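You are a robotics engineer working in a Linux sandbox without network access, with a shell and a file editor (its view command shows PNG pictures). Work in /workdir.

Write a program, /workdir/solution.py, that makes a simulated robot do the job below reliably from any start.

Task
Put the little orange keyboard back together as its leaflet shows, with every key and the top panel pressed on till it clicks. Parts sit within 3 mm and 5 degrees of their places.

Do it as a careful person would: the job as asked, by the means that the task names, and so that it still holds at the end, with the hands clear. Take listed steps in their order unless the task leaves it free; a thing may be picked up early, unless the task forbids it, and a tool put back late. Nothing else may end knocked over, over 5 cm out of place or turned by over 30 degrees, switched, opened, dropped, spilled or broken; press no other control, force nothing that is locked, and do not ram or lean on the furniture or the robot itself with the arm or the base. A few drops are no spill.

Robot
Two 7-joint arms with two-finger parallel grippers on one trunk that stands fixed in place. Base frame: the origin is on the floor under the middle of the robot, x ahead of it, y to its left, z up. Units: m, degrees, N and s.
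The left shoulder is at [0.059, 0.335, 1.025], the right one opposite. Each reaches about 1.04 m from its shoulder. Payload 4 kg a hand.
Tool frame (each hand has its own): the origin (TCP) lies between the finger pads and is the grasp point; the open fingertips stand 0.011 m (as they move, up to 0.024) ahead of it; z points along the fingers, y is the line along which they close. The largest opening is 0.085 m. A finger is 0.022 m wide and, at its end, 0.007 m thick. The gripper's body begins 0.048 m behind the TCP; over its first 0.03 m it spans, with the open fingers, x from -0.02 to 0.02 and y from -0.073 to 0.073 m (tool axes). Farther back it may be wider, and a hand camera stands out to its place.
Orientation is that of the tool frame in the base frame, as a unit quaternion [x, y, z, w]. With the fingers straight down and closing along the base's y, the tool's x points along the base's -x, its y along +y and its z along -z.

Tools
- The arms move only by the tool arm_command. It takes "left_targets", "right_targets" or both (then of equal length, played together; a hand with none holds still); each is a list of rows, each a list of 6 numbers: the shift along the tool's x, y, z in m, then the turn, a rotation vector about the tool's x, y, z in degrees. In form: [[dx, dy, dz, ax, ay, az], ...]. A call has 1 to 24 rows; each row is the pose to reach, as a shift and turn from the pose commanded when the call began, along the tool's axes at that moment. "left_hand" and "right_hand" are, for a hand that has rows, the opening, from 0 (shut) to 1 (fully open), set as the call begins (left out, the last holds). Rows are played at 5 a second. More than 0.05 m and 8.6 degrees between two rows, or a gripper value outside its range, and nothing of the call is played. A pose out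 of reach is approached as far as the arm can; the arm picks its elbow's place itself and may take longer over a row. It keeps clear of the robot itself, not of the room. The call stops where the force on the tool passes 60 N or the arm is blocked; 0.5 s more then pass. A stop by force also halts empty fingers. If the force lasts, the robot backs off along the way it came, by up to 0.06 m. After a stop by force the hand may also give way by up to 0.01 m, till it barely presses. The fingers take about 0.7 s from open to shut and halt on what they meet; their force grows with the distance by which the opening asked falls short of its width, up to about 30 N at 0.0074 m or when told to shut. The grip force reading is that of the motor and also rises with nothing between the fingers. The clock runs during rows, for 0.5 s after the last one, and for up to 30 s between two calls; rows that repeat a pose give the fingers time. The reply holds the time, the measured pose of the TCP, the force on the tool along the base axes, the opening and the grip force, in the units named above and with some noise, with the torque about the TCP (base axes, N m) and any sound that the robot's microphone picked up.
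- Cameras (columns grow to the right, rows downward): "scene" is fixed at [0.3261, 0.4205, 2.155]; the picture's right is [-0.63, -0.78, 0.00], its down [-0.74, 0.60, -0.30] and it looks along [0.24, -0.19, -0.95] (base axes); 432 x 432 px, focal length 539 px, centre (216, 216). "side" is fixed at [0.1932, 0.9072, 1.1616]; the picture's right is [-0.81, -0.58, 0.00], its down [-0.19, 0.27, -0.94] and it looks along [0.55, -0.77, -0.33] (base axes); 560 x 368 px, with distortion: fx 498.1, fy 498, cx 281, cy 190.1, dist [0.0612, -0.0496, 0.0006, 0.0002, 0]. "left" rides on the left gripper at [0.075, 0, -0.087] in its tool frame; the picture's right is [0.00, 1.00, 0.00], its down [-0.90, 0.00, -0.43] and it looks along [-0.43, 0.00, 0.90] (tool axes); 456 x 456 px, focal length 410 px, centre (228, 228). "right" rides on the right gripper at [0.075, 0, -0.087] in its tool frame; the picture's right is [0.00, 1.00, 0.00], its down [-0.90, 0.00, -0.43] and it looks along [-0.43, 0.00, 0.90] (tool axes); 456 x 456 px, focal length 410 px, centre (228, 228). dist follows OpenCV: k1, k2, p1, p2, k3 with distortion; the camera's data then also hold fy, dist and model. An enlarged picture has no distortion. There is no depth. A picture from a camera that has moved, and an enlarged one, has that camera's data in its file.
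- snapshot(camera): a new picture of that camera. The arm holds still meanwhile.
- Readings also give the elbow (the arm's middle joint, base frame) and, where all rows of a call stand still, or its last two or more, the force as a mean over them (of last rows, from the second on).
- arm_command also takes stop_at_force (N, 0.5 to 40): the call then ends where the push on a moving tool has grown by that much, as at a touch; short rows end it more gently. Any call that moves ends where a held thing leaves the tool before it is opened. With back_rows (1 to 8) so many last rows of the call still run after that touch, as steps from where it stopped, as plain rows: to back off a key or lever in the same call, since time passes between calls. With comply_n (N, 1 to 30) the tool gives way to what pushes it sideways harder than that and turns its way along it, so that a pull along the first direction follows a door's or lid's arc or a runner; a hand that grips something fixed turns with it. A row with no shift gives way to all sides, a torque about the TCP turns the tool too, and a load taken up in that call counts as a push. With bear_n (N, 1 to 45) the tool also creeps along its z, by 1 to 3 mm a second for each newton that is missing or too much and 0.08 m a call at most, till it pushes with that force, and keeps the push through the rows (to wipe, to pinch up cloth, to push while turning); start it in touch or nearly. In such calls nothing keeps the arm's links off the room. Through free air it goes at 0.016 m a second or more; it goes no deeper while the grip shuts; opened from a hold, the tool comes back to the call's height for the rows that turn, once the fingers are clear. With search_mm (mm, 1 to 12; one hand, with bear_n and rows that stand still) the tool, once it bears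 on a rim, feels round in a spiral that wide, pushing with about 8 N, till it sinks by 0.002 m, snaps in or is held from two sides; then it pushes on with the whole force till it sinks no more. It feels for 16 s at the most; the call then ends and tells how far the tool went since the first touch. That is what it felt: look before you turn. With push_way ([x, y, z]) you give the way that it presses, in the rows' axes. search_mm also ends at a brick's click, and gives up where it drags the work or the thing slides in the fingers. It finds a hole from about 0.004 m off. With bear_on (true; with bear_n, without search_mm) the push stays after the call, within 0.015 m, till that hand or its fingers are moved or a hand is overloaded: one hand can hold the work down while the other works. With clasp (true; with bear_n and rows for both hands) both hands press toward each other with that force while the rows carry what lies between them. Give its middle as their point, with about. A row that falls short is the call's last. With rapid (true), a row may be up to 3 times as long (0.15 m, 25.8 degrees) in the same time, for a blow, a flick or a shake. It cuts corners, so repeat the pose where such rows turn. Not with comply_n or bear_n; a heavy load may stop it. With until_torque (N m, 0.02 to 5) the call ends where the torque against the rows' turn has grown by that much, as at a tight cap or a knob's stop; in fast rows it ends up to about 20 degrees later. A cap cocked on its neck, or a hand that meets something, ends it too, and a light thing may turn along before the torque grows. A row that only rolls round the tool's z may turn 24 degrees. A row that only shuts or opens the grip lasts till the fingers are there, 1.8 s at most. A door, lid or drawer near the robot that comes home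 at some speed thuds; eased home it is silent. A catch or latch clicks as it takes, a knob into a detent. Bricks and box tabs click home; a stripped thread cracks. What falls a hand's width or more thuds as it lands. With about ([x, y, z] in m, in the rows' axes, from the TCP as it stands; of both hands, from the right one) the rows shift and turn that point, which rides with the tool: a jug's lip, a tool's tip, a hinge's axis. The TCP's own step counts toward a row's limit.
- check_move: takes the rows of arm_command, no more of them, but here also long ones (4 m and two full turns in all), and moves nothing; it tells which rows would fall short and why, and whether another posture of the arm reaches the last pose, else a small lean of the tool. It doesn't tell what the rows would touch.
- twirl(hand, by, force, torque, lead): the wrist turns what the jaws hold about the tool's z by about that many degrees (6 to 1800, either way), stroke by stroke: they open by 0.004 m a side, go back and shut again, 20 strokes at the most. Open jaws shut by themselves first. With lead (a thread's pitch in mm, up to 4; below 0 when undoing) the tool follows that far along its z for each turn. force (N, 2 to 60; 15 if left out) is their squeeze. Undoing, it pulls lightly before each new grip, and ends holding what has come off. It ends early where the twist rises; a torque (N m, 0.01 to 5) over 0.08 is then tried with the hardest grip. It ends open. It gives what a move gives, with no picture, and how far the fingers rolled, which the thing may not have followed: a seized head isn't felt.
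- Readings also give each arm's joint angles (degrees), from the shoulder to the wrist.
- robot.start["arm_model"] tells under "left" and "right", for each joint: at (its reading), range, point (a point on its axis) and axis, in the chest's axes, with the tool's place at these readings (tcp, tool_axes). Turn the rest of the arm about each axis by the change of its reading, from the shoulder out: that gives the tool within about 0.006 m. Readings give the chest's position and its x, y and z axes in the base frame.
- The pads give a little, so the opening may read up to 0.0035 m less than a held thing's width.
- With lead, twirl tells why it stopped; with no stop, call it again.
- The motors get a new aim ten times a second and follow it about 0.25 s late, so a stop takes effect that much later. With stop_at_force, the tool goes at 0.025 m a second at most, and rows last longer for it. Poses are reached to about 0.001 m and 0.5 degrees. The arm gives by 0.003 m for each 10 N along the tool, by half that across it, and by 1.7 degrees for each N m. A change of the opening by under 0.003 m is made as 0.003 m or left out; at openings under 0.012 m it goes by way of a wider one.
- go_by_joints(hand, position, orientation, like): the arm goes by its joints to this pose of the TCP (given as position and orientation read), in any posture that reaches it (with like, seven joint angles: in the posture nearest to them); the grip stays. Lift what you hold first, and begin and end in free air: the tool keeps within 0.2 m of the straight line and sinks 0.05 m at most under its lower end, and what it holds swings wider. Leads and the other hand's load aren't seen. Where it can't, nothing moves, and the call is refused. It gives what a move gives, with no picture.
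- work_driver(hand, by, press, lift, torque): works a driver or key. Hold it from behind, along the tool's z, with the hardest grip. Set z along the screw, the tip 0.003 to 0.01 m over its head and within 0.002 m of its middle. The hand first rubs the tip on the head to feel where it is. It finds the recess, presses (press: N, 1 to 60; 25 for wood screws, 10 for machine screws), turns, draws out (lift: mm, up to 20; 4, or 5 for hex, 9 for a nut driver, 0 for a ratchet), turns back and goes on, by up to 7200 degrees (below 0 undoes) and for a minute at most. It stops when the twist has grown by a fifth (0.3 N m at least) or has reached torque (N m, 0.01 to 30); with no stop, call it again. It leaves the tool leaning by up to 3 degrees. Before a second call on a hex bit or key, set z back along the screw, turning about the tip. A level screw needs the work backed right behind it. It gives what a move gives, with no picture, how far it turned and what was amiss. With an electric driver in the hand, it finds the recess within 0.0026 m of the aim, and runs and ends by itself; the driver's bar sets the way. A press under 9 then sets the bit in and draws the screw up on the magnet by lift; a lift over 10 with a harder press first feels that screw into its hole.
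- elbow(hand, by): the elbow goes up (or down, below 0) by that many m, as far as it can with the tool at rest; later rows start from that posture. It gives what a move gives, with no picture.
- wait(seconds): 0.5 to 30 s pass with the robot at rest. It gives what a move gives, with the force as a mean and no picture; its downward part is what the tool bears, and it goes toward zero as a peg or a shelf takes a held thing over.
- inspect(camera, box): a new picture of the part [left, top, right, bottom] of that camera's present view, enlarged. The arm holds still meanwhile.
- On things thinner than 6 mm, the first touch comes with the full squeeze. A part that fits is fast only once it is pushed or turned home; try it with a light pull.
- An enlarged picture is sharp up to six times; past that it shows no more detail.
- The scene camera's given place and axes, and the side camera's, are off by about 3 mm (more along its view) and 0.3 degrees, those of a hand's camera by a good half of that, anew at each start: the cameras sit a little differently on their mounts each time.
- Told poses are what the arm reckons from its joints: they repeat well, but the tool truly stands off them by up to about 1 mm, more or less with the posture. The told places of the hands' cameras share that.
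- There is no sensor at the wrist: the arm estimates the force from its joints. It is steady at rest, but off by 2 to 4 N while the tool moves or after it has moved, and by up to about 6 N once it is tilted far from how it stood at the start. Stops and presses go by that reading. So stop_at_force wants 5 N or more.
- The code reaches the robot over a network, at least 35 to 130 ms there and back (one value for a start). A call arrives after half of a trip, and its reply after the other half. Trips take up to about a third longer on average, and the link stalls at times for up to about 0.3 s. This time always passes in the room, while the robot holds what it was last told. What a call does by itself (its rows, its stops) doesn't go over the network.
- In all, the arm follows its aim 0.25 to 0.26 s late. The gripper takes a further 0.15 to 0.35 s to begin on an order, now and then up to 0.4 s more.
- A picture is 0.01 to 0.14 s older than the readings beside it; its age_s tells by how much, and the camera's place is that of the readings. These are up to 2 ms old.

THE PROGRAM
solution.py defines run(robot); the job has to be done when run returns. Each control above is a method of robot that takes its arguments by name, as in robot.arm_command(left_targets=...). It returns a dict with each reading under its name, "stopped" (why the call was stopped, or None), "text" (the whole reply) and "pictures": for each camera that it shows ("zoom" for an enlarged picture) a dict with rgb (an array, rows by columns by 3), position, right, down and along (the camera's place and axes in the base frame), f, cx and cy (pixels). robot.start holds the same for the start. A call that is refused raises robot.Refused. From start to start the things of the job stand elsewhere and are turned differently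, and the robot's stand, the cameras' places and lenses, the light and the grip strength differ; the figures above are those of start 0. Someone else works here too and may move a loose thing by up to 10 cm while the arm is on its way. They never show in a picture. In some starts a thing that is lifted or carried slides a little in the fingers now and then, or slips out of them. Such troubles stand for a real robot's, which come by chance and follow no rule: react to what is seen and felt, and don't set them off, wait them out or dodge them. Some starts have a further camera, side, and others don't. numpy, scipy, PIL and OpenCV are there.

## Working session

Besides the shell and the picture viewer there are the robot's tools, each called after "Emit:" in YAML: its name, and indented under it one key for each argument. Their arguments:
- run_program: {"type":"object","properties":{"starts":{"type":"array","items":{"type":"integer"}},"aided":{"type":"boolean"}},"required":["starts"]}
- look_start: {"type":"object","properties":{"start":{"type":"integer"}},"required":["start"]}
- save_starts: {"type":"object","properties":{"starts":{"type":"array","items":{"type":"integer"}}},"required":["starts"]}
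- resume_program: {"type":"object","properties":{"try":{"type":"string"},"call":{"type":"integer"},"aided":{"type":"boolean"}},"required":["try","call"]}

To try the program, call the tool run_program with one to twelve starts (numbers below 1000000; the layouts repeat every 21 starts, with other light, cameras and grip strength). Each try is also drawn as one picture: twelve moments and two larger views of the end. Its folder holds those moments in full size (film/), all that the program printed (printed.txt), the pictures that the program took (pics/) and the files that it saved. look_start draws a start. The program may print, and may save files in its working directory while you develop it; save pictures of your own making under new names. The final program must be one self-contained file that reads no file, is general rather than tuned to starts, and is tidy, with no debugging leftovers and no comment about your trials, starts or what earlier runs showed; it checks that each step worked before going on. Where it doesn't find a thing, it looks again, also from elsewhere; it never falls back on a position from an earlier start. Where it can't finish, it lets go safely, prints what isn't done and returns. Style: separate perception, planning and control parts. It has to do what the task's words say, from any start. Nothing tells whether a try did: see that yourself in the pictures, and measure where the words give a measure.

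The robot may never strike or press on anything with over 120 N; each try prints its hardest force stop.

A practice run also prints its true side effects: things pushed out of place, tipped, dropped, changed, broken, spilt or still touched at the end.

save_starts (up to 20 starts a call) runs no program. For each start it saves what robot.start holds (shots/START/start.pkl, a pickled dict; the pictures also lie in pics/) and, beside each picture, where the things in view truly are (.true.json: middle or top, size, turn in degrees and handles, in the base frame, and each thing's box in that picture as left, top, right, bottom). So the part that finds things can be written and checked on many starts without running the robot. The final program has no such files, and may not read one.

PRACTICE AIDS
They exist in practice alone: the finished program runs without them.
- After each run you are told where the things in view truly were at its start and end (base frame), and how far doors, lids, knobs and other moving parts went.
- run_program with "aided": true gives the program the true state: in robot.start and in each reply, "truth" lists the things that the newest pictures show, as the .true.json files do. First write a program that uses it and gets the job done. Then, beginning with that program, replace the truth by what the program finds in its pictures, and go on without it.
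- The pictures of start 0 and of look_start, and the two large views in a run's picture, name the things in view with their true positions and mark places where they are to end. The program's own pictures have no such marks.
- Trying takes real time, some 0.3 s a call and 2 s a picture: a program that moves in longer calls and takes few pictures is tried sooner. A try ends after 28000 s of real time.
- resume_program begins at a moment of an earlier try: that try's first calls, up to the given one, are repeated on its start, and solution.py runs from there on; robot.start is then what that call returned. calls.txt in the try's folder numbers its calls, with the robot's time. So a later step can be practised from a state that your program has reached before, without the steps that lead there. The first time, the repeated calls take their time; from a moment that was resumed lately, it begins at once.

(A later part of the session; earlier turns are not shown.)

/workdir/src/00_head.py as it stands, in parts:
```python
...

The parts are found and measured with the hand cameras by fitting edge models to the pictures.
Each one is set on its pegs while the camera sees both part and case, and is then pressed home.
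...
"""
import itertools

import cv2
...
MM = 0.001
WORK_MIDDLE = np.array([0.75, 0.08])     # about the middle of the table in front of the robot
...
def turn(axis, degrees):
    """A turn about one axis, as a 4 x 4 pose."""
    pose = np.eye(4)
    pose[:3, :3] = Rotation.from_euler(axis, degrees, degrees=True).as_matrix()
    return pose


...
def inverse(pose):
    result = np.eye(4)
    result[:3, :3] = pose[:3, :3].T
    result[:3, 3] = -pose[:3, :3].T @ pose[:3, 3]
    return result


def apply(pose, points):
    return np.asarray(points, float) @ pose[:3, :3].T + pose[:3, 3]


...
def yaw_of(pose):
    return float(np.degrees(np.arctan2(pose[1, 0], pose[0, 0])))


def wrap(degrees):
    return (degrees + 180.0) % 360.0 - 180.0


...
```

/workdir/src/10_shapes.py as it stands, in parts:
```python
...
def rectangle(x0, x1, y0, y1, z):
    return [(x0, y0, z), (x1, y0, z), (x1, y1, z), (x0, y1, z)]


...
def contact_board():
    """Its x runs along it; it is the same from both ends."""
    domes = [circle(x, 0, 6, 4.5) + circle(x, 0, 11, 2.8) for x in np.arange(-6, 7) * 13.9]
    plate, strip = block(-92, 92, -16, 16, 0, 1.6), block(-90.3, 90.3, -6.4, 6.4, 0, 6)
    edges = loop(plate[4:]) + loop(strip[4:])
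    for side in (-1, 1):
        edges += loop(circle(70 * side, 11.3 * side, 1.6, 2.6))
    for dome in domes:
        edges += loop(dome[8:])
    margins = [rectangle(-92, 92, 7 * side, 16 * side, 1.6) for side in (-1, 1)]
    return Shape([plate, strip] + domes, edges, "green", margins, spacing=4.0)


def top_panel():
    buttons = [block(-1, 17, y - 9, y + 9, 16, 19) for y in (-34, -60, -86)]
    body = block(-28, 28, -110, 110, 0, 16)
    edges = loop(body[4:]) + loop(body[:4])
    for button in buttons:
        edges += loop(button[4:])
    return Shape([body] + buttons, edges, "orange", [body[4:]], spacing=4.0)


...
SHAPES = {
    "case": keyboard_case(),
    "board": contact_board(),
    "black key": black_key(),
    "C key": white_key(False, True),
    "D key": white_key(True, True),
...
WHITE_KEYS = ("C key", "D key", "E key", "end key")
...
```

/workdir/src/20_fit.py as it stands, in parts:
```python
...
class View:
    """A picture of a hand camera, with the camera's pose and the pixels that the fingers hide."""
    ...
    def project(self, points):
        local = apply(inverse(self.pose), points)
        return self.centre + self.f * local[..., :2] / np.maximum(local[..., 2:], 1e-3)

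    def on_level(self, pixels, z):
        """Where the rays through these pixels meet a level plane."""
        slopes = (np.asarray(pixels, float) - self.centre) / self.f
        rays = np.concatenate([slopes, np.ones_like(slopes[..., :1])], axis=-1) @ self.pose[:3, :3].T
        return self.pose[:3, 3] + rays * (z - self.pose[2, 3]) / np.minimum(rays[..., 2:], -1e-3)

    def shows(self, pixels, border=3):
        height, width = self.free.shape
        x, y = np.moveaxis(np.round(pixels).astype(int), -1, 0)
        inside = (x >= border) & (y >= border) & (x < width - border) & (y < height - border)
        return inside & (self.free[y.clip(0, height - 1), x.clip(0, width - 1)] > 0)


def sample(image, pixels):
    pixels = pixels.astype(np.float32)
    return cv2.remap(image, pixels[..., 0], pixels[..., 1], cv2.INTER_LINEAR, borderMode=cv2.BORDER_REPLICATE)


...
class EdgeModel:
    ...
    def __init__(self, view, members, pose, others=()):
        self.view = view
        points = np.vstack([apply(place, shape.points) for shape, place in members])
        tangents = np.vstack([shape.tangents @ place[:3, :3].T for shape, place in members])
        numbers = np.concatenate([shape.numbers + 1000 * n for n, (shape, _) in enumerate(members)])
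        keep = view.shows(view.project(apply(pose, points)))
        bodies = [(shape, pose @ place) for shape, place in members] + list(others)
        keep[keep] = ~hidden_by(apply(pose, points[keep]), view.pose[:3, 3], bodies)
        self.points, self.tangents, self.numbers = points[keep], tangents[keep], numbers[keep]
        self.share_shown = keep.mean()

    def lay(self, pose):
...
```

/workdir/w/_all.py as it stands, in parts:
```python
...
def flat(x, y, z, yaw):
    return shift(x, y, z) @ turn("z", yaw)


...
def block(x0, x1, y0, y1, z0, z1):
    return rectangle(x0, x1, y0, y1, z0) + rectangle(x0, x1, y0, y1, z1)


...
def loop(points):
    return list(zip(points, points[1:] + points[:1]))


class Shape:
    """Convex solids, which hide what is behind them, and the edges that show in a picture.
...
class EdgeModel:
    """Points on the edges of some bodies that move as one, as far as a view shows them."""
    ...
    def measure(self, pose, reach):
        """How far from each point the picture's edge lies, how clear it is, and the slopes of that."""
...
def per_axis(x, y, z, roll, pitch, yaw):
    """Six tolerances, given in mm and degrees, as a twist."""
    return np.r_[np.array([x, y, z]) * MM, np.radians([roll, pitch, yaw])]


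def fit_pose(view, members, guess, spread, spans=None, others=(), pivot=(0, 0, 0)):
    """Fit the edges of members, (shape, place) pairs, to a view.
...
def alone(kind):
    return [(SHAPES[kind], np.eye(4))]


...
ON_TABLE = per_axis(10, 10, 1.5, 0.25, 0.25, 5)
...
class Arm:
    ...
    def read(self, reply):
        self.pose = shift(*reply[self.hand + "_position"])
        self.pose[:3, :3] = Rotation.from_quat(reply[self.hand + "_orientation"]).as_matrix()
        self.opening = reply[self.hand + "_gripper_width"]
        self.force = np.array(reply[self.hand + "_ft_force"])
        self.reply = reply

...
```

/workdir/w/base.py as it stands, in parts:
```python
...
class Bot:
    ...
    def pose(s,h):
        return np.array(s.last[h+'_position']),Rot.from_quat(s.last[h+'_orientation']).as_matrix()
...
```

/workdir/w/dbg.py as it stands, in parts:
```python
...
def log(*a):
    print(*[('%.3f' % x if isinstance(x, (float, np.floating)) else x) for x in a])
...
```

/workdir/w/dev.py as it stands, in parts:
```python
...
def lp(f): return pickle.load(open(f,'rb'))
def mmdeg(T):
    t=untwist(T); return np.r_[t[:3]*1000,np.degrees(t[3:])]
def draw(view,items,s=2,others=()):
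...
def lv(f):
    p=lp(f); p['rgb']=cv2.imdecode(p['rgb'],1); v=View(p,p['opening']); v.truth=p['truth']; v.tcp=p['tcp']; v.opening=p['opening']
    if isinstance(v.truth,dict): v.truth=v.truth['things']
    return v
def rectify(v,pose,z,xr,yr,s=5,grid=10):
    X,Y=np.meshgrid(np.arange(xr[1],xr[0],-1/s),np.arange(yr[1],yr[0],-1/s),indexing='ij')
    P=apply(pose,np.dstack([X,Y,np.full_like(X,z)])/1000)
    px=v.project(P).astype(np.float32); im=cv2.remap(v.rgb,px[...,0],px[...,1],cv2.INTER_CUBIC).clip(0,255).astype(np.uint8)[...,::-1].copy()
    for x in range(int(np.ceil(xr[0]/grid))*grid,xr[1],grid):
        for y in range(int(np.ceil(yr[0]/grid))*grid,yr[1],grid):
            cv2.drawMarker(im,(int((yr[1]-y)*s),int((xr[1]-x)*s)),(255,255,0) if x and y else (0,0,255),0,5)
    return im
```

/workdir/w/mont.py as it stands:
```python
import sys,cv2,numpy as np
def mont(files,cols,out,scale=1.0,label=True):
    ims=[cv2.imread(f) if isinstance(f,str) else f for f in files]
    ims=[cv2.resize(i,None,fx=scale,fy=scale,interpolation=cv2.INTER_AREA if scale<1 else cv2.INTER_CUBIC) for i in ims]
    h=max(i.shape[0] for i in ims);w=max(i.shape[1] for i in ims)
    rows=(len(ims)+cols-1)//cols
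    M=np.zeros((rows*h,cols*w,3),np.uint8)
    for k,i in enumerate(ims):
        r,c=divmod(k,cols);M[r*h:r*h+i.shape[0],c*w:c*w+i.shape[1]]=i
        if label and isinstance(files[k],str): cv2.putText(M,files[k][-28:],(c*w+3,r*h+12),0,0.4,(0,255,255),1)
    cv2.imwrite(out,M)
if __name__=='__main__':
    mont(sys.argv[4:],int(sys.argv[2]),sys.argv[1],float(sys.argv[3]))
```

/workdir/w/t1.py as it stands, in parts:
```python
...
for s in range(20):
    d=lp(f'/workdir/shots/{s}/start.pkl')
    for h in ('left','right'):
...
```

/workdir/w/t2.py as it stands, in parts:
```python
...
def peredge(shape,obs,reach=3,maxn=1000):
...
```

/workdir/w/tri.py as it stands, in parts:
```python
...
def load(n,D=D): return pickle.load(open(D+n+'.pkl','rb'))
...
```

View /workdir/w/a.png

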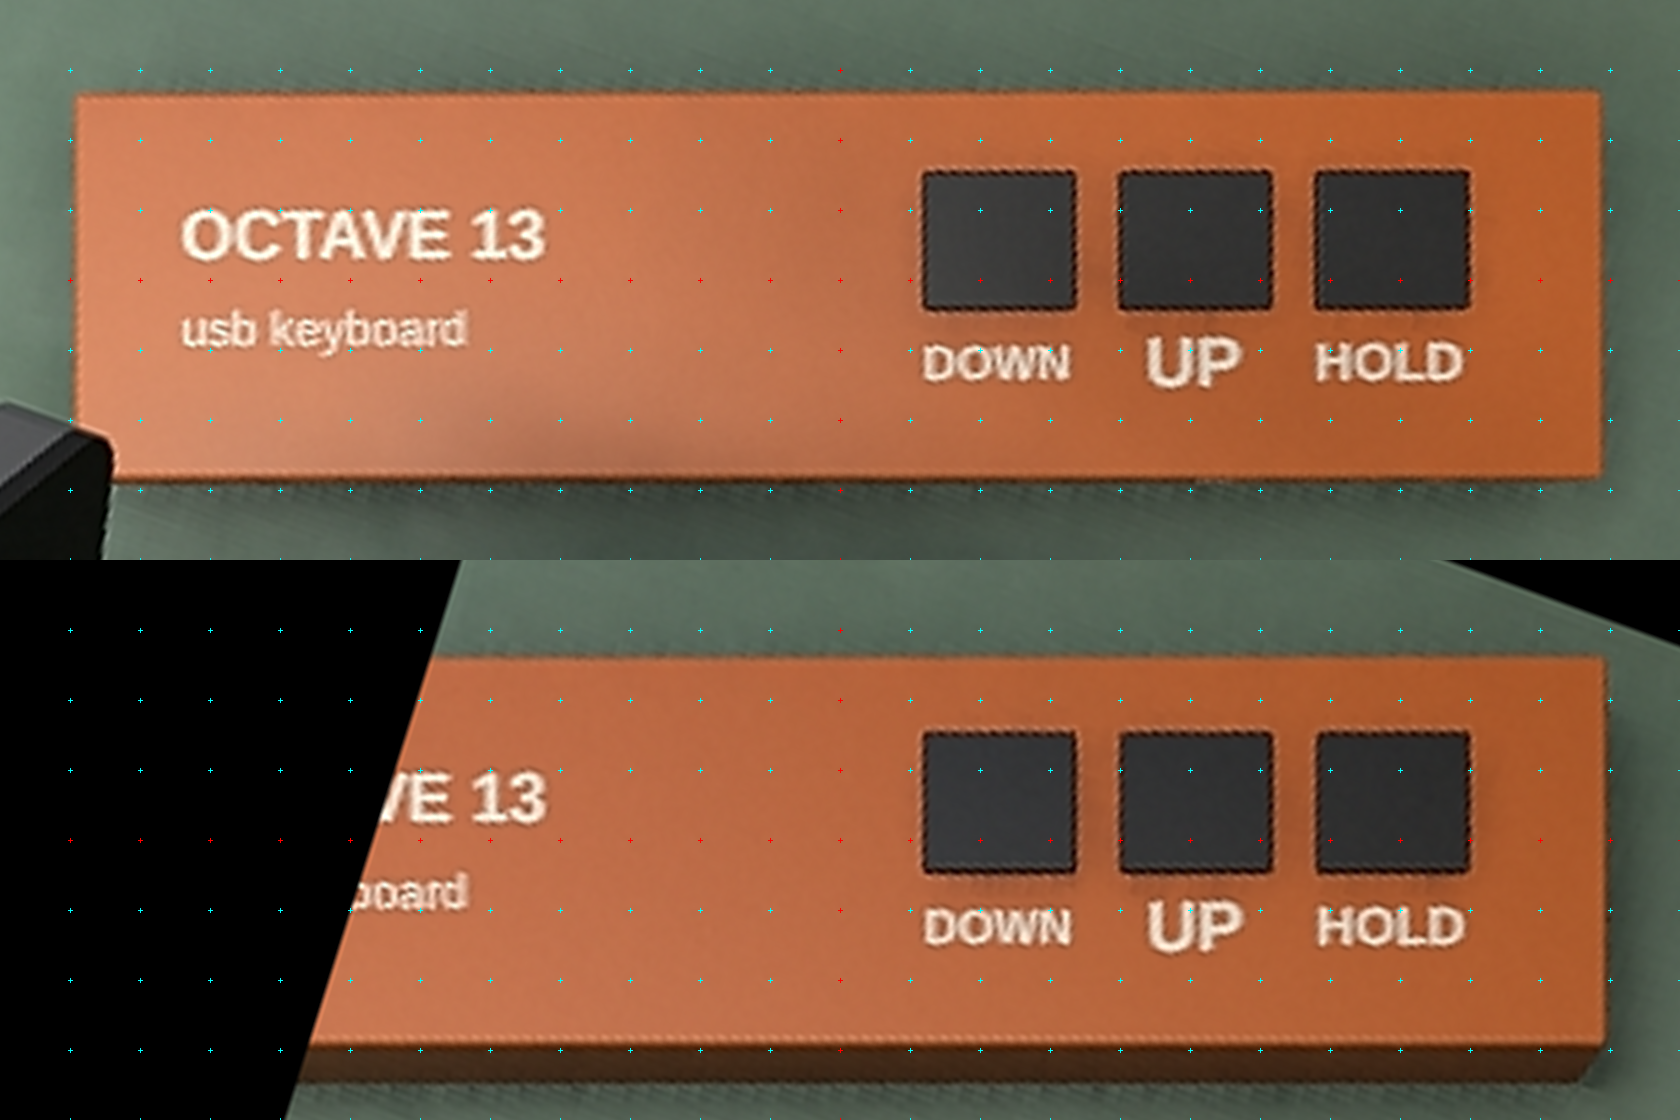

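```bash
cd /workdir/w; python3 - <<'EOF'
from dev import *
from t2 import peredge
T=json.load(open('/workdir/shots/1/pics/000_scene.true.json'))['things']
print([ (t['name'],t['size'],t['centre'][2]) for t in T if t['name'] in('top panel','contact board','keyboard case')])
V=[lv(f'../runs/011_start1/v{n:03d}.pkl') for n in (11,12,9,10)]
for H,W,B in ((16,28,19),(18,28,19),(18,27.5,19),(18,28,18.5),(18,27.75,18.3),(17,28,18),(19,28,19.1)):
    body=block(-W,W,-110,110,0,H); bt=[block(-4,16,y-11,y+11,H,B) for y in(-23,-51,-79)]
    e=loop(body[4:])+loop(body[:4])
    for b in bt: e+=loop(b[4:])
    sh=Shape([body]+bt,e,'orange',[body[4:]])
    obs=[];r=[]
    for v in V:
        f=fit_pose(v,[(sh,np.eye(4))],flat(0.882,-0.204,0.74,20),ON_TABLE,per_axis(8,8,0,0,0,3)); obs.append((v,f.pose))
        o,c,_=EdgeModel(v,[(sh,np.eye(4))],f.pose).measure(f.pose,2); r.append((round(f.pose[2,3]*1000,1),round(float(np.sqrt(np.average(o**2,weights=c))),2)))
    print(H,W,B,np.array(r).ravel())
    if (H,W,B)==(18,28,19): peredge(sh,obs)
print([mmdeg(fit_pose(v,alone('case'),flat(0.714,0.081,0.74,1),ON_TABLE,per_axis(8,8,0,0,0,3)).pose) for v in [lv(f'../runs/011_start1/v{n:03d}.pkl') for n in (3,8,9)]])
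EOF
```

```text
[('keyboard case', [0.22, 0.185, 0.047], 0.764), ('contact board', [0.184, 0.032, 0.011], 0.745), ('top panel', [0.22, 0.056, 0.019], 0.749)]
16 28 19 [739.2    0.67 738.5    0.39 739.2    0.55 737.9    0.19]
18 28 19 [737.9    0.76 737.     0.56 738.6    0.63 736.5    0.3 ]
0 [   0. -110.   18.] t [1. 0. 0.] d [0.   0.04 0.04] n 4 rms 0.05
1 [28.  0. 18.] t [0. 1. 0.] d [-0.52  0.    0.43] n 4 rms 0.05
2 [ -0. 110.  18.] t [-1.  0.  0.] d [ 0.    0.14 -0.03] n 3 rms 0.13
3 [-28.  -0.  18.] t [ 0. -1.  0.] d [ 0.1  -0.   -0.42] n 4 rms 0.04
6 [ -0. 110.   0.] t [-1.  0.  0.] d [ 0.    0.08 -0.  ] n 1 rms 0.00
7 [-28.  -0.   0.] t [ 0. -1.  0.] d [ 1.04 -0.   -1.  ] n 4 rms 0.27
8 [  6. -34.  19.] t [1. 0. 0.] d [-0.    0.09  0.17] n 4 rms 0.08
9 [ 16. -23.  19.] t [0. 1. 0.] d [-0.05 -0.    0.64] n 4 rms 0.13
10 [  6. -12.  19.] t [-1.  0.  0.] d [-0.    0.18  0.25] n 4 rms 0.12
11 [ -4. -23.  19.] t [ 0. -1.  0.] d [-0.02  0.   -0.  ] n 4 rms 0.07
12 [  6. -62.  19.] t [1. 0. 0.] d [ 0.   -0.08  0.28] n 4 rms 0.08
13 [ 16. -51.  19.] t [0. 1. 0.] d [-0.05 -0.    0.62] n 4 rms 0.13
14 [  6. -40.  19.] t [-1.  0.  0.] d [ 0.   -0.02  0.1 ] n 4 rms 0.05
15 [ -4. -51.  19.] t [ 0. -1.  0.] d [ 0.03 -0.   -0.02] n 4 rms 0.05
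16 [  6. -90.  19.] t [1. 0. 0.] d [-0.   -0.25  0.45] n 4 rms 0.13
17 [ 16. -79.  19.] t [0. 1. 0.] d [-0.07  0.    0.67] n 4 rms 0.15
18 [  6. -68.  19.] t [-1.  0.  0.] d [ 0.   -0.18  0.15] n 4 rms 0.05
19 [ -4. -79.  19.] t [ 0. -1.  0.] d [ 0.05 -0.   -0.02] n 4 rms 0.07
18 27.5 19 [738.3    0.45 738.2    0.42 739.2    0.42 737.8    0.22]
18 28 18.5 [737.9    0.76 737.     0.59 738.7    0.64 736.6    0.31]
18 27.75 18.3 [738.1    0.6  737.4    0.52 739.2    0.54 737.     0.23]
17 28 18 [738.9    0.71 737.6    0.35 739.4    0.59 737.3    0.23]
19 28 19.1 [737.1    0.8  736.7    0.85 738.1    0.67 735.9    0.39]
[array([713.3 ,  80.3 , 740.45,  -0.  ,  -0.12,   0.7 ]), array([716.57,  80.62, 738.19,   0.02,   0.02,   1.32]), array([716.21,  79.32, 739.22,  -0.05,   0.02,   1.33])]
```

```bash
cd /workdir; python3 - <<'EOF'
s=open('src/10_shapes.py').read()
s=s.replace('''    buttons = [block(-1, 17, y - 9, y + 9, 16, 19) for y in (-34, -60, -86)]
    body = block(-28, 28, -110, 110, 0, 16)''','''    buttons = [block(-4, 16, y - 11, y + 11, 18, 19) for y in (-23, -51, -79)]
    body = block(-27.6, 27.6, -110, 110, 0, 18)''')
s=s.replace('''    margins = [rectangle(-92, 92, 7 * side, 16 * side, 1.6) for side in (-1, 1)]
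    return Shape([plate, strip] + domes, edges, "green", margins, spacing=4.0)''','''    return Shape([plate, strip] + domes, edges, "green and grey", [plate[4:]], spacing=4.0)''')
open('src/10_shapes.py','w').write(s)
s=open('src/20_fit.py').read()
s=s.replace('''        bodies = [(shape, pose @ place) for shape, place in members] + list(others)
''','''        self.share_in_view = keep.mean()
        bodies = [(shape, pose @ place) for shape, place in members] + list(others)
''').replace("        self.share_shown = keep.mean()\n","").replace('share_shown','share_in_view')
open('src/20_fit.py','w').write(s)
s=open('src/00_head.py').read()
s=s.replace("import itertools\n","import functools\nimport itertools\n")
open('src/00_head.py','w').write(s)
EOF
cat > src/30_detect.py <<'EOF'


def colour_masks(view, table_z):
    """The pixels of each colour of thing, and of the bare table, judged against the table's own colour."""
    rows, columns = np.indices(view.free.shape)
    ground = view.on_level(np.stack([columns, rows], axis=-1), table_z)
    rgb = cv2.GaussianBlur(view.rgb, (0, 0), 0.9) + 4
    greenish = (view.free > 0) & (rgb[..., 1] > np.maximum(rgb[..., 0], rgb[..., 2]) * 0.97)
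    near = np.linalg.norm(ground[..., :2] - WORK_MIDDLE, axis=-1) < 0.6
    mat = np.median(rgb[greenish & near] if (greenish & near).sum() > 500 else rgb.reshape(-1, 3), axis=0)
    level = np.log(rgb / mat)
    red, blue, light = level[..., 0] - level[..., 1], level[..., 2] - level[..., 1], level.mean(2)
    bare = ((red < 0.07) & (blue > -0.15) & (np.abs(light + 0.2) < 0.65) & (view.free > 0)).astype(np.float32)
    light -= cv2.GaussianBlur(light * bare, (0, 0), 18) / (cv2.GaussianBlur(bare, (0, 0), 18) + 0.02)
    orange = (red > 0.45) & (blue < -0.1)
    white = (light > 0.33) & ~orange
    green = (red + blue < -0.22) & (red < -0.1) & (light > -0.9)
    black = ((light < -0.6) | (red > 0.09)) & ~orange & ~green & (light < 0.55)
    return {"orange": orange, "white": white, "black": black, "green and grey": green | white | black,
            "bare": ~(orange | white | green | black)}


class Plan:
    """A view laid out flat on a level, as a map whose rows run along x and columns along y."""

    CELL = 2 * MM
    SIZE = 280

    def __init__(self, view, z):
        self.origin = view.on_level(view.centre, z)[:2] - self.CELL * (self.SIZE - 1) / 2
        cells = np.moveaxis(np.indices((self.SIZE, self.SIZE)), 0, -1)
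        self.pixels = view.project(np.dstack([self.origin + cells * self.CELL, np.full(cells.shape[:2], z)]))
        self.seen = view.shows(self.pixels)

    def lay_out(self, mask):
        return sample(mask.astype(np.float32), self.pixels) * self.seen

    def fill(self, outline):
        mask = np.zeros((self.SIZE, self.SIZE), np.uint8)
        corners = (np.asarray(outline)[:, :2] - self.origin)[:, ::-1] / self.CELL
        return cv2.fillPoly(mask, [(corners * 16).round().astype(np.int32)], 1, shift=4) > 0


@functools.lru_cache(maxsize=None)
def stencil(shape, yaw):
    """Weights that add up to 1 on the shape's colour patches and take off for that colour around them."""
    radius = int(max(np.linalg.norm(patch[:, :2], axis=1).max() for patch in shape.patches) / Plan.CELL) + 5
    fine = np.zeros((4 * (2 * radius + 1),) * 2, np.uint8)
    for patch in shape.patches:
        corners = apply(turn("z", yaw), patch)[:, 1::-1] / Plan.CELL * 4 + len(fine) / 2 - 0.5
        cv2.fillPoly(fine, [corners.round().astype(np.int32)], 1)
    rim = cv2.dilate(fine, cv2.getStructuringElement(cv2.MORPH_ELLIPSE, (29, 29))) - fine
    weights = fine / fine.sum() - 0.7 * rim / rim.sum()
    return 16 * cv2.resize(weights.astype(np.float32), None, fx=0.25, fy=0.25, interpolation=cv2.INTER_AREA)


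def proposals(view, mask, shape, table_z, most=30):
    """Poses on the table at which the mask looks like the shape from above, the best first."""
    plan = Plan(view, table_z + shape.patches[0][0, 2])
    laid = plan.lay_out(mask)
    if laid.sum() < 50:
        return
    yaws = np.arange(-90, 90, 4)
    scores = np.array([cv2.filter2D(laid, -1, stencil(shape, yaw), borderType=cv2.BORDER_CONSTANT) for yaw in yaws])
    best, best_yaw = scores.max(0), yaws[scores.argmax(0)]
    for _ in range(most):
        cell = np.unravel_index(best.argmax(), best.shape)
        if best[cell] < 0.36:
            return
        pose = flat(*(plan.origin + np.array(cell) * plan.CELL), table_z, best_yaw[cell])
        best[plan.fill(apply(pose, rectangle(-0.04, 0.04, -0.011, 0.011, 0)))] = 0
        yield pose


class Thing:
    """A thing of a known kind, where it was last seen, and how well."""

    def __init__(self, kind, fit):
        self.kind, self.shape = kind, SHAPES[kind]
        self.pose, self.quality = fit.pose, fit.support * fit.share_in_view

    def outline(self):
        return self.shape.outline(self.pose)

    def covers(self, point, margin=0.0):
        local = apply(inverse(self.pose), point)
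        return bool(np.all((local[:2] > self.shape.low[:2] - margin) & (local[:2] < self.shape.high[:2] + margin)))


ON_TABLE = per_axis(10, 10, 2, 0.25, 0.25, 5)
ENOUGH_SUPPORT = 0.6
FAMILIES = (("case",), ("panel",), WHITE_KEYS, ("board",), ("black key",))


def identify(view, kinds, guess, spans, others=()):
    """Which of these kinds, lying either way round near the guess, fits the view best."""
    fits = [(kind, fit_pose(view, alone(kind), guess @ turn("z", about), ON_TABLE, spans, others))
            for kind in kinds for about in (0, 180)[:1 if kind in ("board", "end key") else 2]]
    return max(fits, key=lambda item: item[1].support)


def silhouette(view, shape, pose, margin=2):
    mask = np.zeros(view.free.shape, np.uint8)
    cv2.fillConvexPoly(mask, cv2.convexHull(view.project(shape.corners(pose)).round().astype(np.int32)), 1)
    return cv2.dilate(mask, np.ones((2 * margin + 1,) * 2, np.uint8)) > 0


def colour_share(view, mask, shape, pose):
    """How much of the shape's colour patches, as far as they are in view, the mask covers."""
    patches = np.zeros(view.free.shape, np.uint8)
    for patch in shape.patches:
        cv2.fillPoly(patches, [view.project(apply(pose, patch)).round().astype(np.int32)], 1)
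    return (patches & view.free & mask).sum() / max((patches & view.free).sum(), 1)


def share_around(view, mask, shape, pose):
    """How much of a band around the shape the mask covers."""
    band = silhouette(view, shape, pose, 14) & ~silhouette(view, shape, pose, 5) & (view.free > 0)
    return (band & mask).sum() / max(band.sum(), 1)


def detect(view, table_z, wanted=SHAPES, known=()):
    """The things of the wanted kinds that lie on the table in this view, apart from the known things."""
    masks = colour_masks(view, table_z)
    explained = np.zeros(view.free.shape, bool)
    for thing in known:
        explained |= silhouette(view, thing.shape, thing.pose)
    found = []
    for kinds in FAMILIES:
        shape = SHAPES[kinds[0]]
        mask = masks[shape.colour]
        for guess in proposals(view, mask & ~explained, shape, table_z) if set(kinds) & set(wanted) else ():
            if (any(thing.covers(guess[:3, 3]) for thing in [*known, *found])
                    or view.shows(view.project(apply(guess, shape.points))).mean() < 0.6
                    or share_around(view, masks["bare"] | explained, shape, guess) < 0.5):
                continue
            kind, fit = identify(view, kinds, guess, per_axis(14, 8, 0, 0, 0, 4))
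            if (fit.support > ENOUGH_SUPPORT and fit.share_in_view > 0.75
                    and colour_share(view, mask & ~explained, SHAPES[kind], fit.pose) > 0.55):
                found.append(Thing(kind, fit))
                explained |= silhouette(view, SHAPES[kind], fit.pose)
    return found
EOF
cat > w/t3.py <<'EOF'
from dev import *
NM={'keyboard case':'case','contact board':'board','black key':'black key','white key':'white','top panel':'panel'}
def views():
    for s in sys.argv[1:]:
        if s.isdigit():
            d=lp(f'/workdir/shots/{s}/start.pkl')
            for h in ('left','right'):
                yield s+h,View(d['pictures'][h],0.085),json.load(open(f'/workdir/shots/{s}/pics/000_{h}.true.json'))['things']
        else:
            v=lv(s); st=s.split('start')[1].split('/')[0]
            yield s[-22:],v,v.truth or json.load(open(f'/workdir/shots/{int(st)%21}/pics/000_scene.true.json'))['things']
ims=[];tot=0;miss=0;fp=0;E=[];tt=[];Q={}
for name,v,T in views():
        t=time.time()
        F=detect(v,0.74); used=set(); msg=[]; tt.append(time.time()-t)
        for x in T:
            k=NM[x['name']]; P=flat(*x['centre'][:2],0.74,x['yaw']+(180 if k=='board' else 90))
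            sh=SHAPES['end key' if k=='white' else k]; vis=v.shows(v.project(apply(P,sh.points))).mean()
            m=[f for f in F if np.linalg.norm(f.pose[:2,3]-P[:2,3])<0.008 and (f.kind==k or k=='white' and f.kind in WHITE_KEYS)]
            if m:
                used.add(id(m[0])); e=mmdeg(inverse(P)@m[0].pose); dy=wrap(yaw_of(m[0].pose)-yaw_of(P)); Q.setdefault(k,[]).append(m[0].quality)
                if abs(dy)>3 and not (m[0].kind in('board','end key') and abs(dy)>177): msg.append(('YAW',k,round(dy),round(vis,2)))
                E.append(m[0].pose[:2,3]-P[:2,3])
            elif vis>0.85: msg.append(('MISS',k,round(vis,2))); miss+=1
            tot+=vis>0.85
        for f in F:
            if id(f) not in used: msg.append(('FP',f.kind,f.pose[:2,3].round(2).tolist(),round(f.quality,2))); fp+=1
        if msg:
            print(name,str(msg).replace('np.float64','').replace('np.float32',''))
            im=draw(v,[(alone(f.kind),f.pose) for f in F],1); M=colour_masks(v,0.74); c=np.zeros_like(im)
            for k,col in {'green and grey':(0,255,0),'black':(255,0,255),'orange':(0,128,255),'white':(255,255,255)}.items(): c[M[k]]=col
            ims+=[im,c]
print(tot,miss,fp,np.std(E,0)*1000,np.mean(tt),{k:np.percentile(q,[0,10,50]) for k,q in Q.items()})
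if ims: mont(ims[:12],4,'a.png')
EOF
cd w; rm -f a.png; python3 t3.py ../runs/011_start1/v*.pkl 0 1 2 3 4 5 6 7 8 9 10 11 12 13 14 15 16 17 18 19
```

```text
ns/011_start1/v001.pkl [('FP', 'board', [0.83, 0.34], (0.51))]
ns/011_start1/v002.pkl [('FP', 'case', [0.71, 0.1], (0.52))]
ns/011_start1/v004.pkl [('FP', 'C key', [0.93, 0.25], (0.64)), ('FP', 'E key', [0.95, 0.14], (0.63)), ('FP', 'end key', [0.76, 0.3], (0.52)), ('FP', 'end key', [0.98, 0.01], (0.74))]
ns/011_start1/v005.pkl [('MISS', 'board', (1.0)), ('FP', 'D key', [0.97, 0.36], (0.63)), ('FP', 'black key', [0.84, 0.4], (0.86)), ('FP', 'black key', [0.83, 0.32], (0.93)), ('FP', 'black key', [0.92, 0.27], (0.6)), ('FP', 'black key', [0.94, 0.18], (0.64))]
ns/011_start1/v008.pkl [('MISS', 'white', (1.0)), ('FP', 'case', [0.72, 0.03], (0.51))]
ns/011_start1/v009.pkl [('FP', 'E key', [0.99, 0.0], (0.76))]
ns/011_start1/v012.pkl [('FP', 'panel', [0.89, -0.23], (0.69)), ('FP', 'D key', [0.74, -0.22], (0.62))]
0right [('MISS', 'panel', (1.0)), ('FP', 'panel', [0.84, -0.06], (0.6))]
1right [('YAW', 'black key', -180, (0.99))]
2left [('MISS', 'board', (0.99)), ('FP', 'case', [0.7, 0.11], (0.52))]
3left [('MISS', 'board', (0.89))]
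3right [('MISS', 'panel', (1.0))]
5left [('MISS', 'white', (1.0))]
6left [('FP', 'E key', [0.75, 0.43], (0.61))]
6right [('MISS', 'panel', (1.0))]
7right [('MISS', 'panel', (1.0))]
8left [('MISS', 'board', (1.0))]
9left [('FP', 'black key', [0.83, 0.31], (0.75))]
9right [('MISS', 'panel', (1.0)), ('FP', 'panel', [0.85, -0.17], (0.66))]
10right [('MISS', 'panel', (1.0))]
12right [('MISS', 'panel', (1.0))]
13left [('MISS', 'board', (1.0)), ('MISS', 'black key', (1.0)), ('FP', 'board', [0.85, 0.19], (0.61))]
13right [('MISS', 'black key', (0.86)), ('MISS', 'panel', (1.0))]
14right [('MISS', 'panel', (1.0))]
15right [('MISS', 'panel', (1.0))]
16left [('MISS', 'board', (0.98))]
16right [('MISS', 'panel', (1.0))]
17left [('MISS', 'board', (0.94)), ('FP', 'board', [0.86, 0.35], (0.74))]
17right [('MISS', 'panel', (0.96))]
18left [('MISS', 'board', (1.0)), ('FP', 'C key', [0.79, 0.35], (0.57))]
18right [('MISS', 'panel', (1.0))]
19right [('MISS', 'panel', (1.0))]
243 26 23 [2.06 1.55] 1.8164047232040992 {'black key': array([0.6 , 0.7 , 0.89]), 'white': array([0.62, 0.74, 0.94]), 'board': array([0.67, 0.73, 0.86]), 'case': array([0.81, 0.83, 0.91]), 'panel': array([0.82, 0.86, 0.98])}
```

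View /workdir/w/a.png

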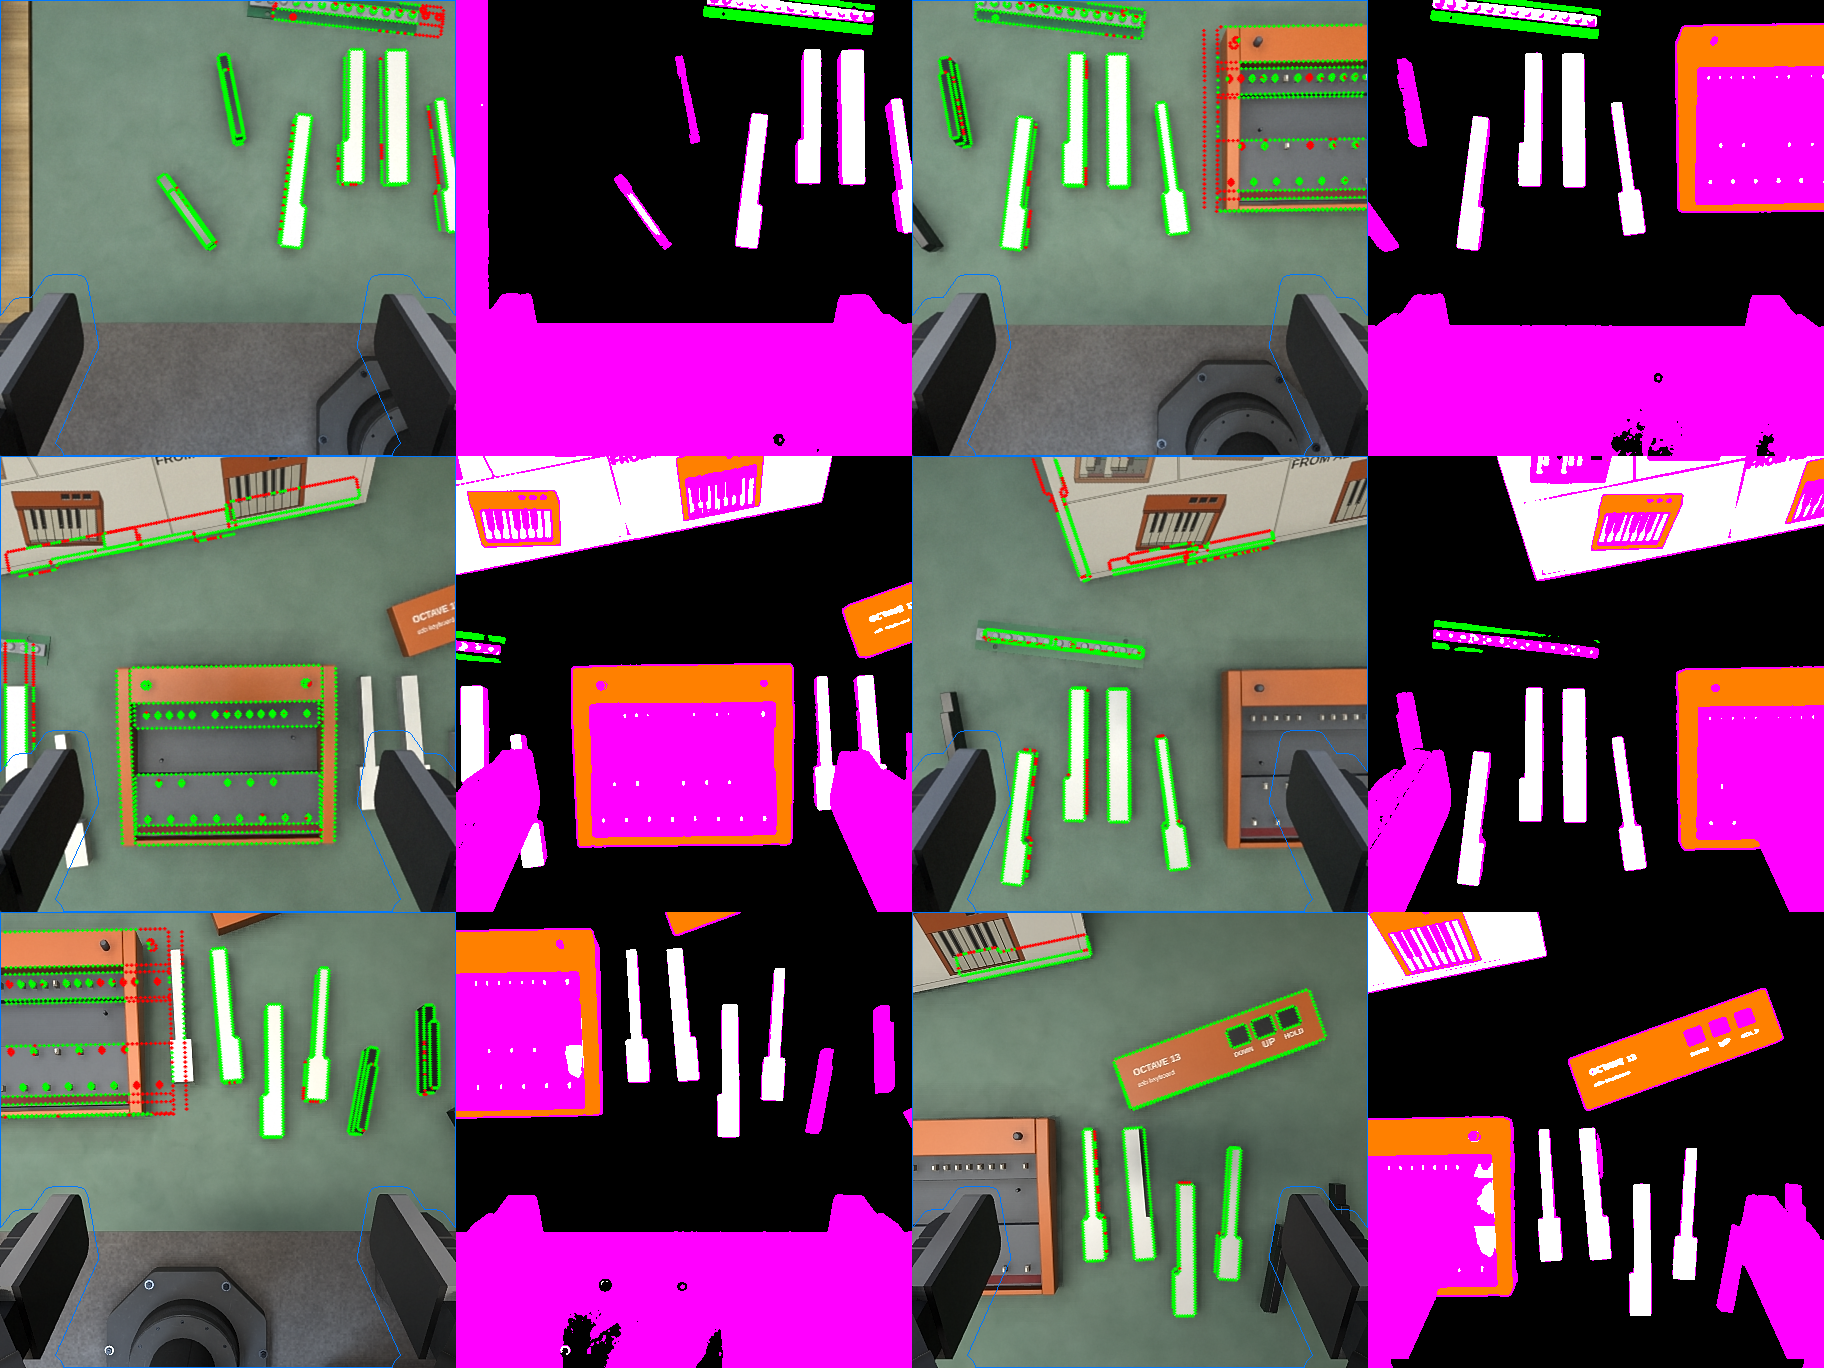

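```bash
cd /workdir; python3 - <<'EOF'
s=open('src/10_shapes.py').read()
s=s.replace('"green and grey", [plate[4:]]','"grey", [strip[4:]]')
open('src/10_shapes.py','w').write(s)
s=open('src/30_detect.py').read()
s=s.replace('"green and grey": green | white | black,\n            "bare"','"grey": white | black,\n            "bare"')
s=s.replace('''    CELL = 2 * MM
    SIZE = 280

    def __init__(self, view, z):
        self.origin = view.on_level(view.centre, z)[:2] - self.CELL * (self.SIZE - 1) / 2
        cells = np.moveaxis(np.indices((self.SIZE, self.SIZE)), 0, -1)
''','''    CELL = 2 * MM

    def __init__(self, view, z):
        middle = view.on_level(view.centre, z)[:2]
        corners = view.on_level(view.centre * [[0, 0], [0, 2], [2, 0], [2, 2]], z)[:, :2]
        corners = corners.clip(middle - 0.45, middle + 0.45)
        self.origin = corners.min(0)
        cells = np.moveaxis(np.indices((np.ptp(corners, axis=0) / self.CELL).astype(int)), 0, -1)
''').replace("np.zeros((self.SIZE, self.SIZE), np.uint8)","np.zeros(self.seen.shape, np.uint8)")
a=s.index('def share_around'); 
s=s[:a]+'''def free_sides(view, bare, shape, pose, margin):
    """How many of the shape's four sides show bare table beside them."""
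    low, high = shape.low - margin, shape.high + margin
    count = 0
    for start, end in loop(rectangle(low[0], high[0], low[1], high[1], 0)):
        line = np.linspace(start, end, 14)[2:-2]
        pixels = view.project(apply(pose, [line, line + (0, 0, shape.high[2])]))
        count += (view.shows(pixels, 1) & (sample(bare.astype(np.float32), pixels) > 0.5)).any(0).mean() > 0.45
    return count


def detect(view, table_z, wanted=SHAPES, known=()):
    """The things of the wanted kinds that lie on the table in this view, apart from the known things."""
    masks = colour_masks(view, table_z)
    explained = np.zeros(view.free.shape, bool)
    for thing in known:
        explained |= silhouette(view, thing.shape, thing.pose)
    found = []
    for kinds in FAMILIES:
        shape = SHAPES[kinds[0]]
        mask = masks[shape.colour]
        for guess in proposals(view, mask & ~explained, shape, table_z) if set(kinds) & set(wanted) else ():
            if (any(thing.covers(guess[:3, 3]) for thing in [*known, *found])
                    or free_sides(view, masks["bare"], shape, guess, 9 * MM) < 2):
                continue
            thing = Thing(*identify(view, kinds, guess, per_axis(14, 8, 0, 0, 0, 4)))
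            sides = free_sides(view, masks["bare"], thing.shape, thing.pose, 5 * MM)
            if (thing.quality > {4: 0.6, 3: 0.82, 2: 0.9}.get(sides, 1)
                    and colour_share(view, mask & ~explained, thing.shape, thing.pose) > 0.55):
                found.append(thing)
                explained |= silhouette(view, thing.shape, thing.pose)
    return found
'''
open('src/30_detect.py','w').write(s)
s=open('w/t3.py').read()
s=s.replace("'green and grey':(0,255,0),","'bare':(0,80,0),")
open('w/t3.py','w').write(s)
EOF
cd w; rm -f a.png; python3 t3.py ../runs/011_start1/v*.pkl 0 1 2 3 4 5 6 7 8 9 10 11 12 13 14 15 16 17 18 19
```

```text
ns/011_start1/v005.pkl [('FP', 'black key', [0.94, 0.35], (0.93))]
0right [('FP', 'black key', [0.91, -0.04], (0.6))]
1left [('FP', 'black key', [0.83, 0.37], (0.61))]
2right [('MISS', 'black key', (0.85)), ('MISS', 'panel', (1.0))]
3left [('MISS', 'board', (0.89)), ('FP', 'C key', [0.88, 0.16], (0.6))]
3right [('MISS', 'panel', (1.0))]
4left [('FP', 'board', [0.86, 0.28], (0.61))]
5left [('MISS', 'white', (1.0))]
6right [('MISS', 'white', (1.0)), ('MISS', 'panel', (1.0))]
7left [('FP', 'black key', [0.82, 0.27], (0.74))]
8right [('MISS', 'black key', (1.0))]
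9left [('FP', 'black key', [0.84, 0.36], (0.75))]
9right [('MISS', 'panel', (1.0))]
10right [('MISS', 'panel', (1.0))]
12right [('MISS', 'panel', (1.0))]
13left [('MISS', 'black key', (1.0))]
13right [('MISS', 'black key', (0.86)), ('MISS', 'panel', (1.0))]
14right [('MISS', 'panel', (1.0))]
15right [('MISS', 'panel', (1.0))]
16right [('MISS', 'panel', (1.0))]
17left [('MISS', 'board', (0.94)), ('FP', 'board', [0.86, 0.33], (0.64))]
17right [('FP', 'black key', [0.91, 0.07], (0.6))]
18right [('MISS', 'panel', (1.0))]
19left [('MISS', 'case', (0.89))]
19right [('MISS', 'panel', (1.0))]
243 21 9 [2.11 1.54] 2.2038809886345496 {'black key': array([0.6, 0.8, 0.9]), 'white': array([0.63, 0.74, 0.95]), 'case': array([0.85, 0.87, 0.94]), 'board': array([0.84, 0.87, 0.92]), 'panel': array([0.7 , 0.74, 0.88])}
```

```bash
cd /workdir/w; rm -f a.png; python3 t3.py ../runs/011_start1/v005.pkl 2 5 6 8 | tail -1
```

```text
46 6 1 [2.02 1.6 ] 2.3288344542185464 {'board': array([0.84, 0.85, 0.9 ]), 'white': array([0.72, 0.75, 0.94]), 'black key': array([0.81, 0.82, 0.88])}
```

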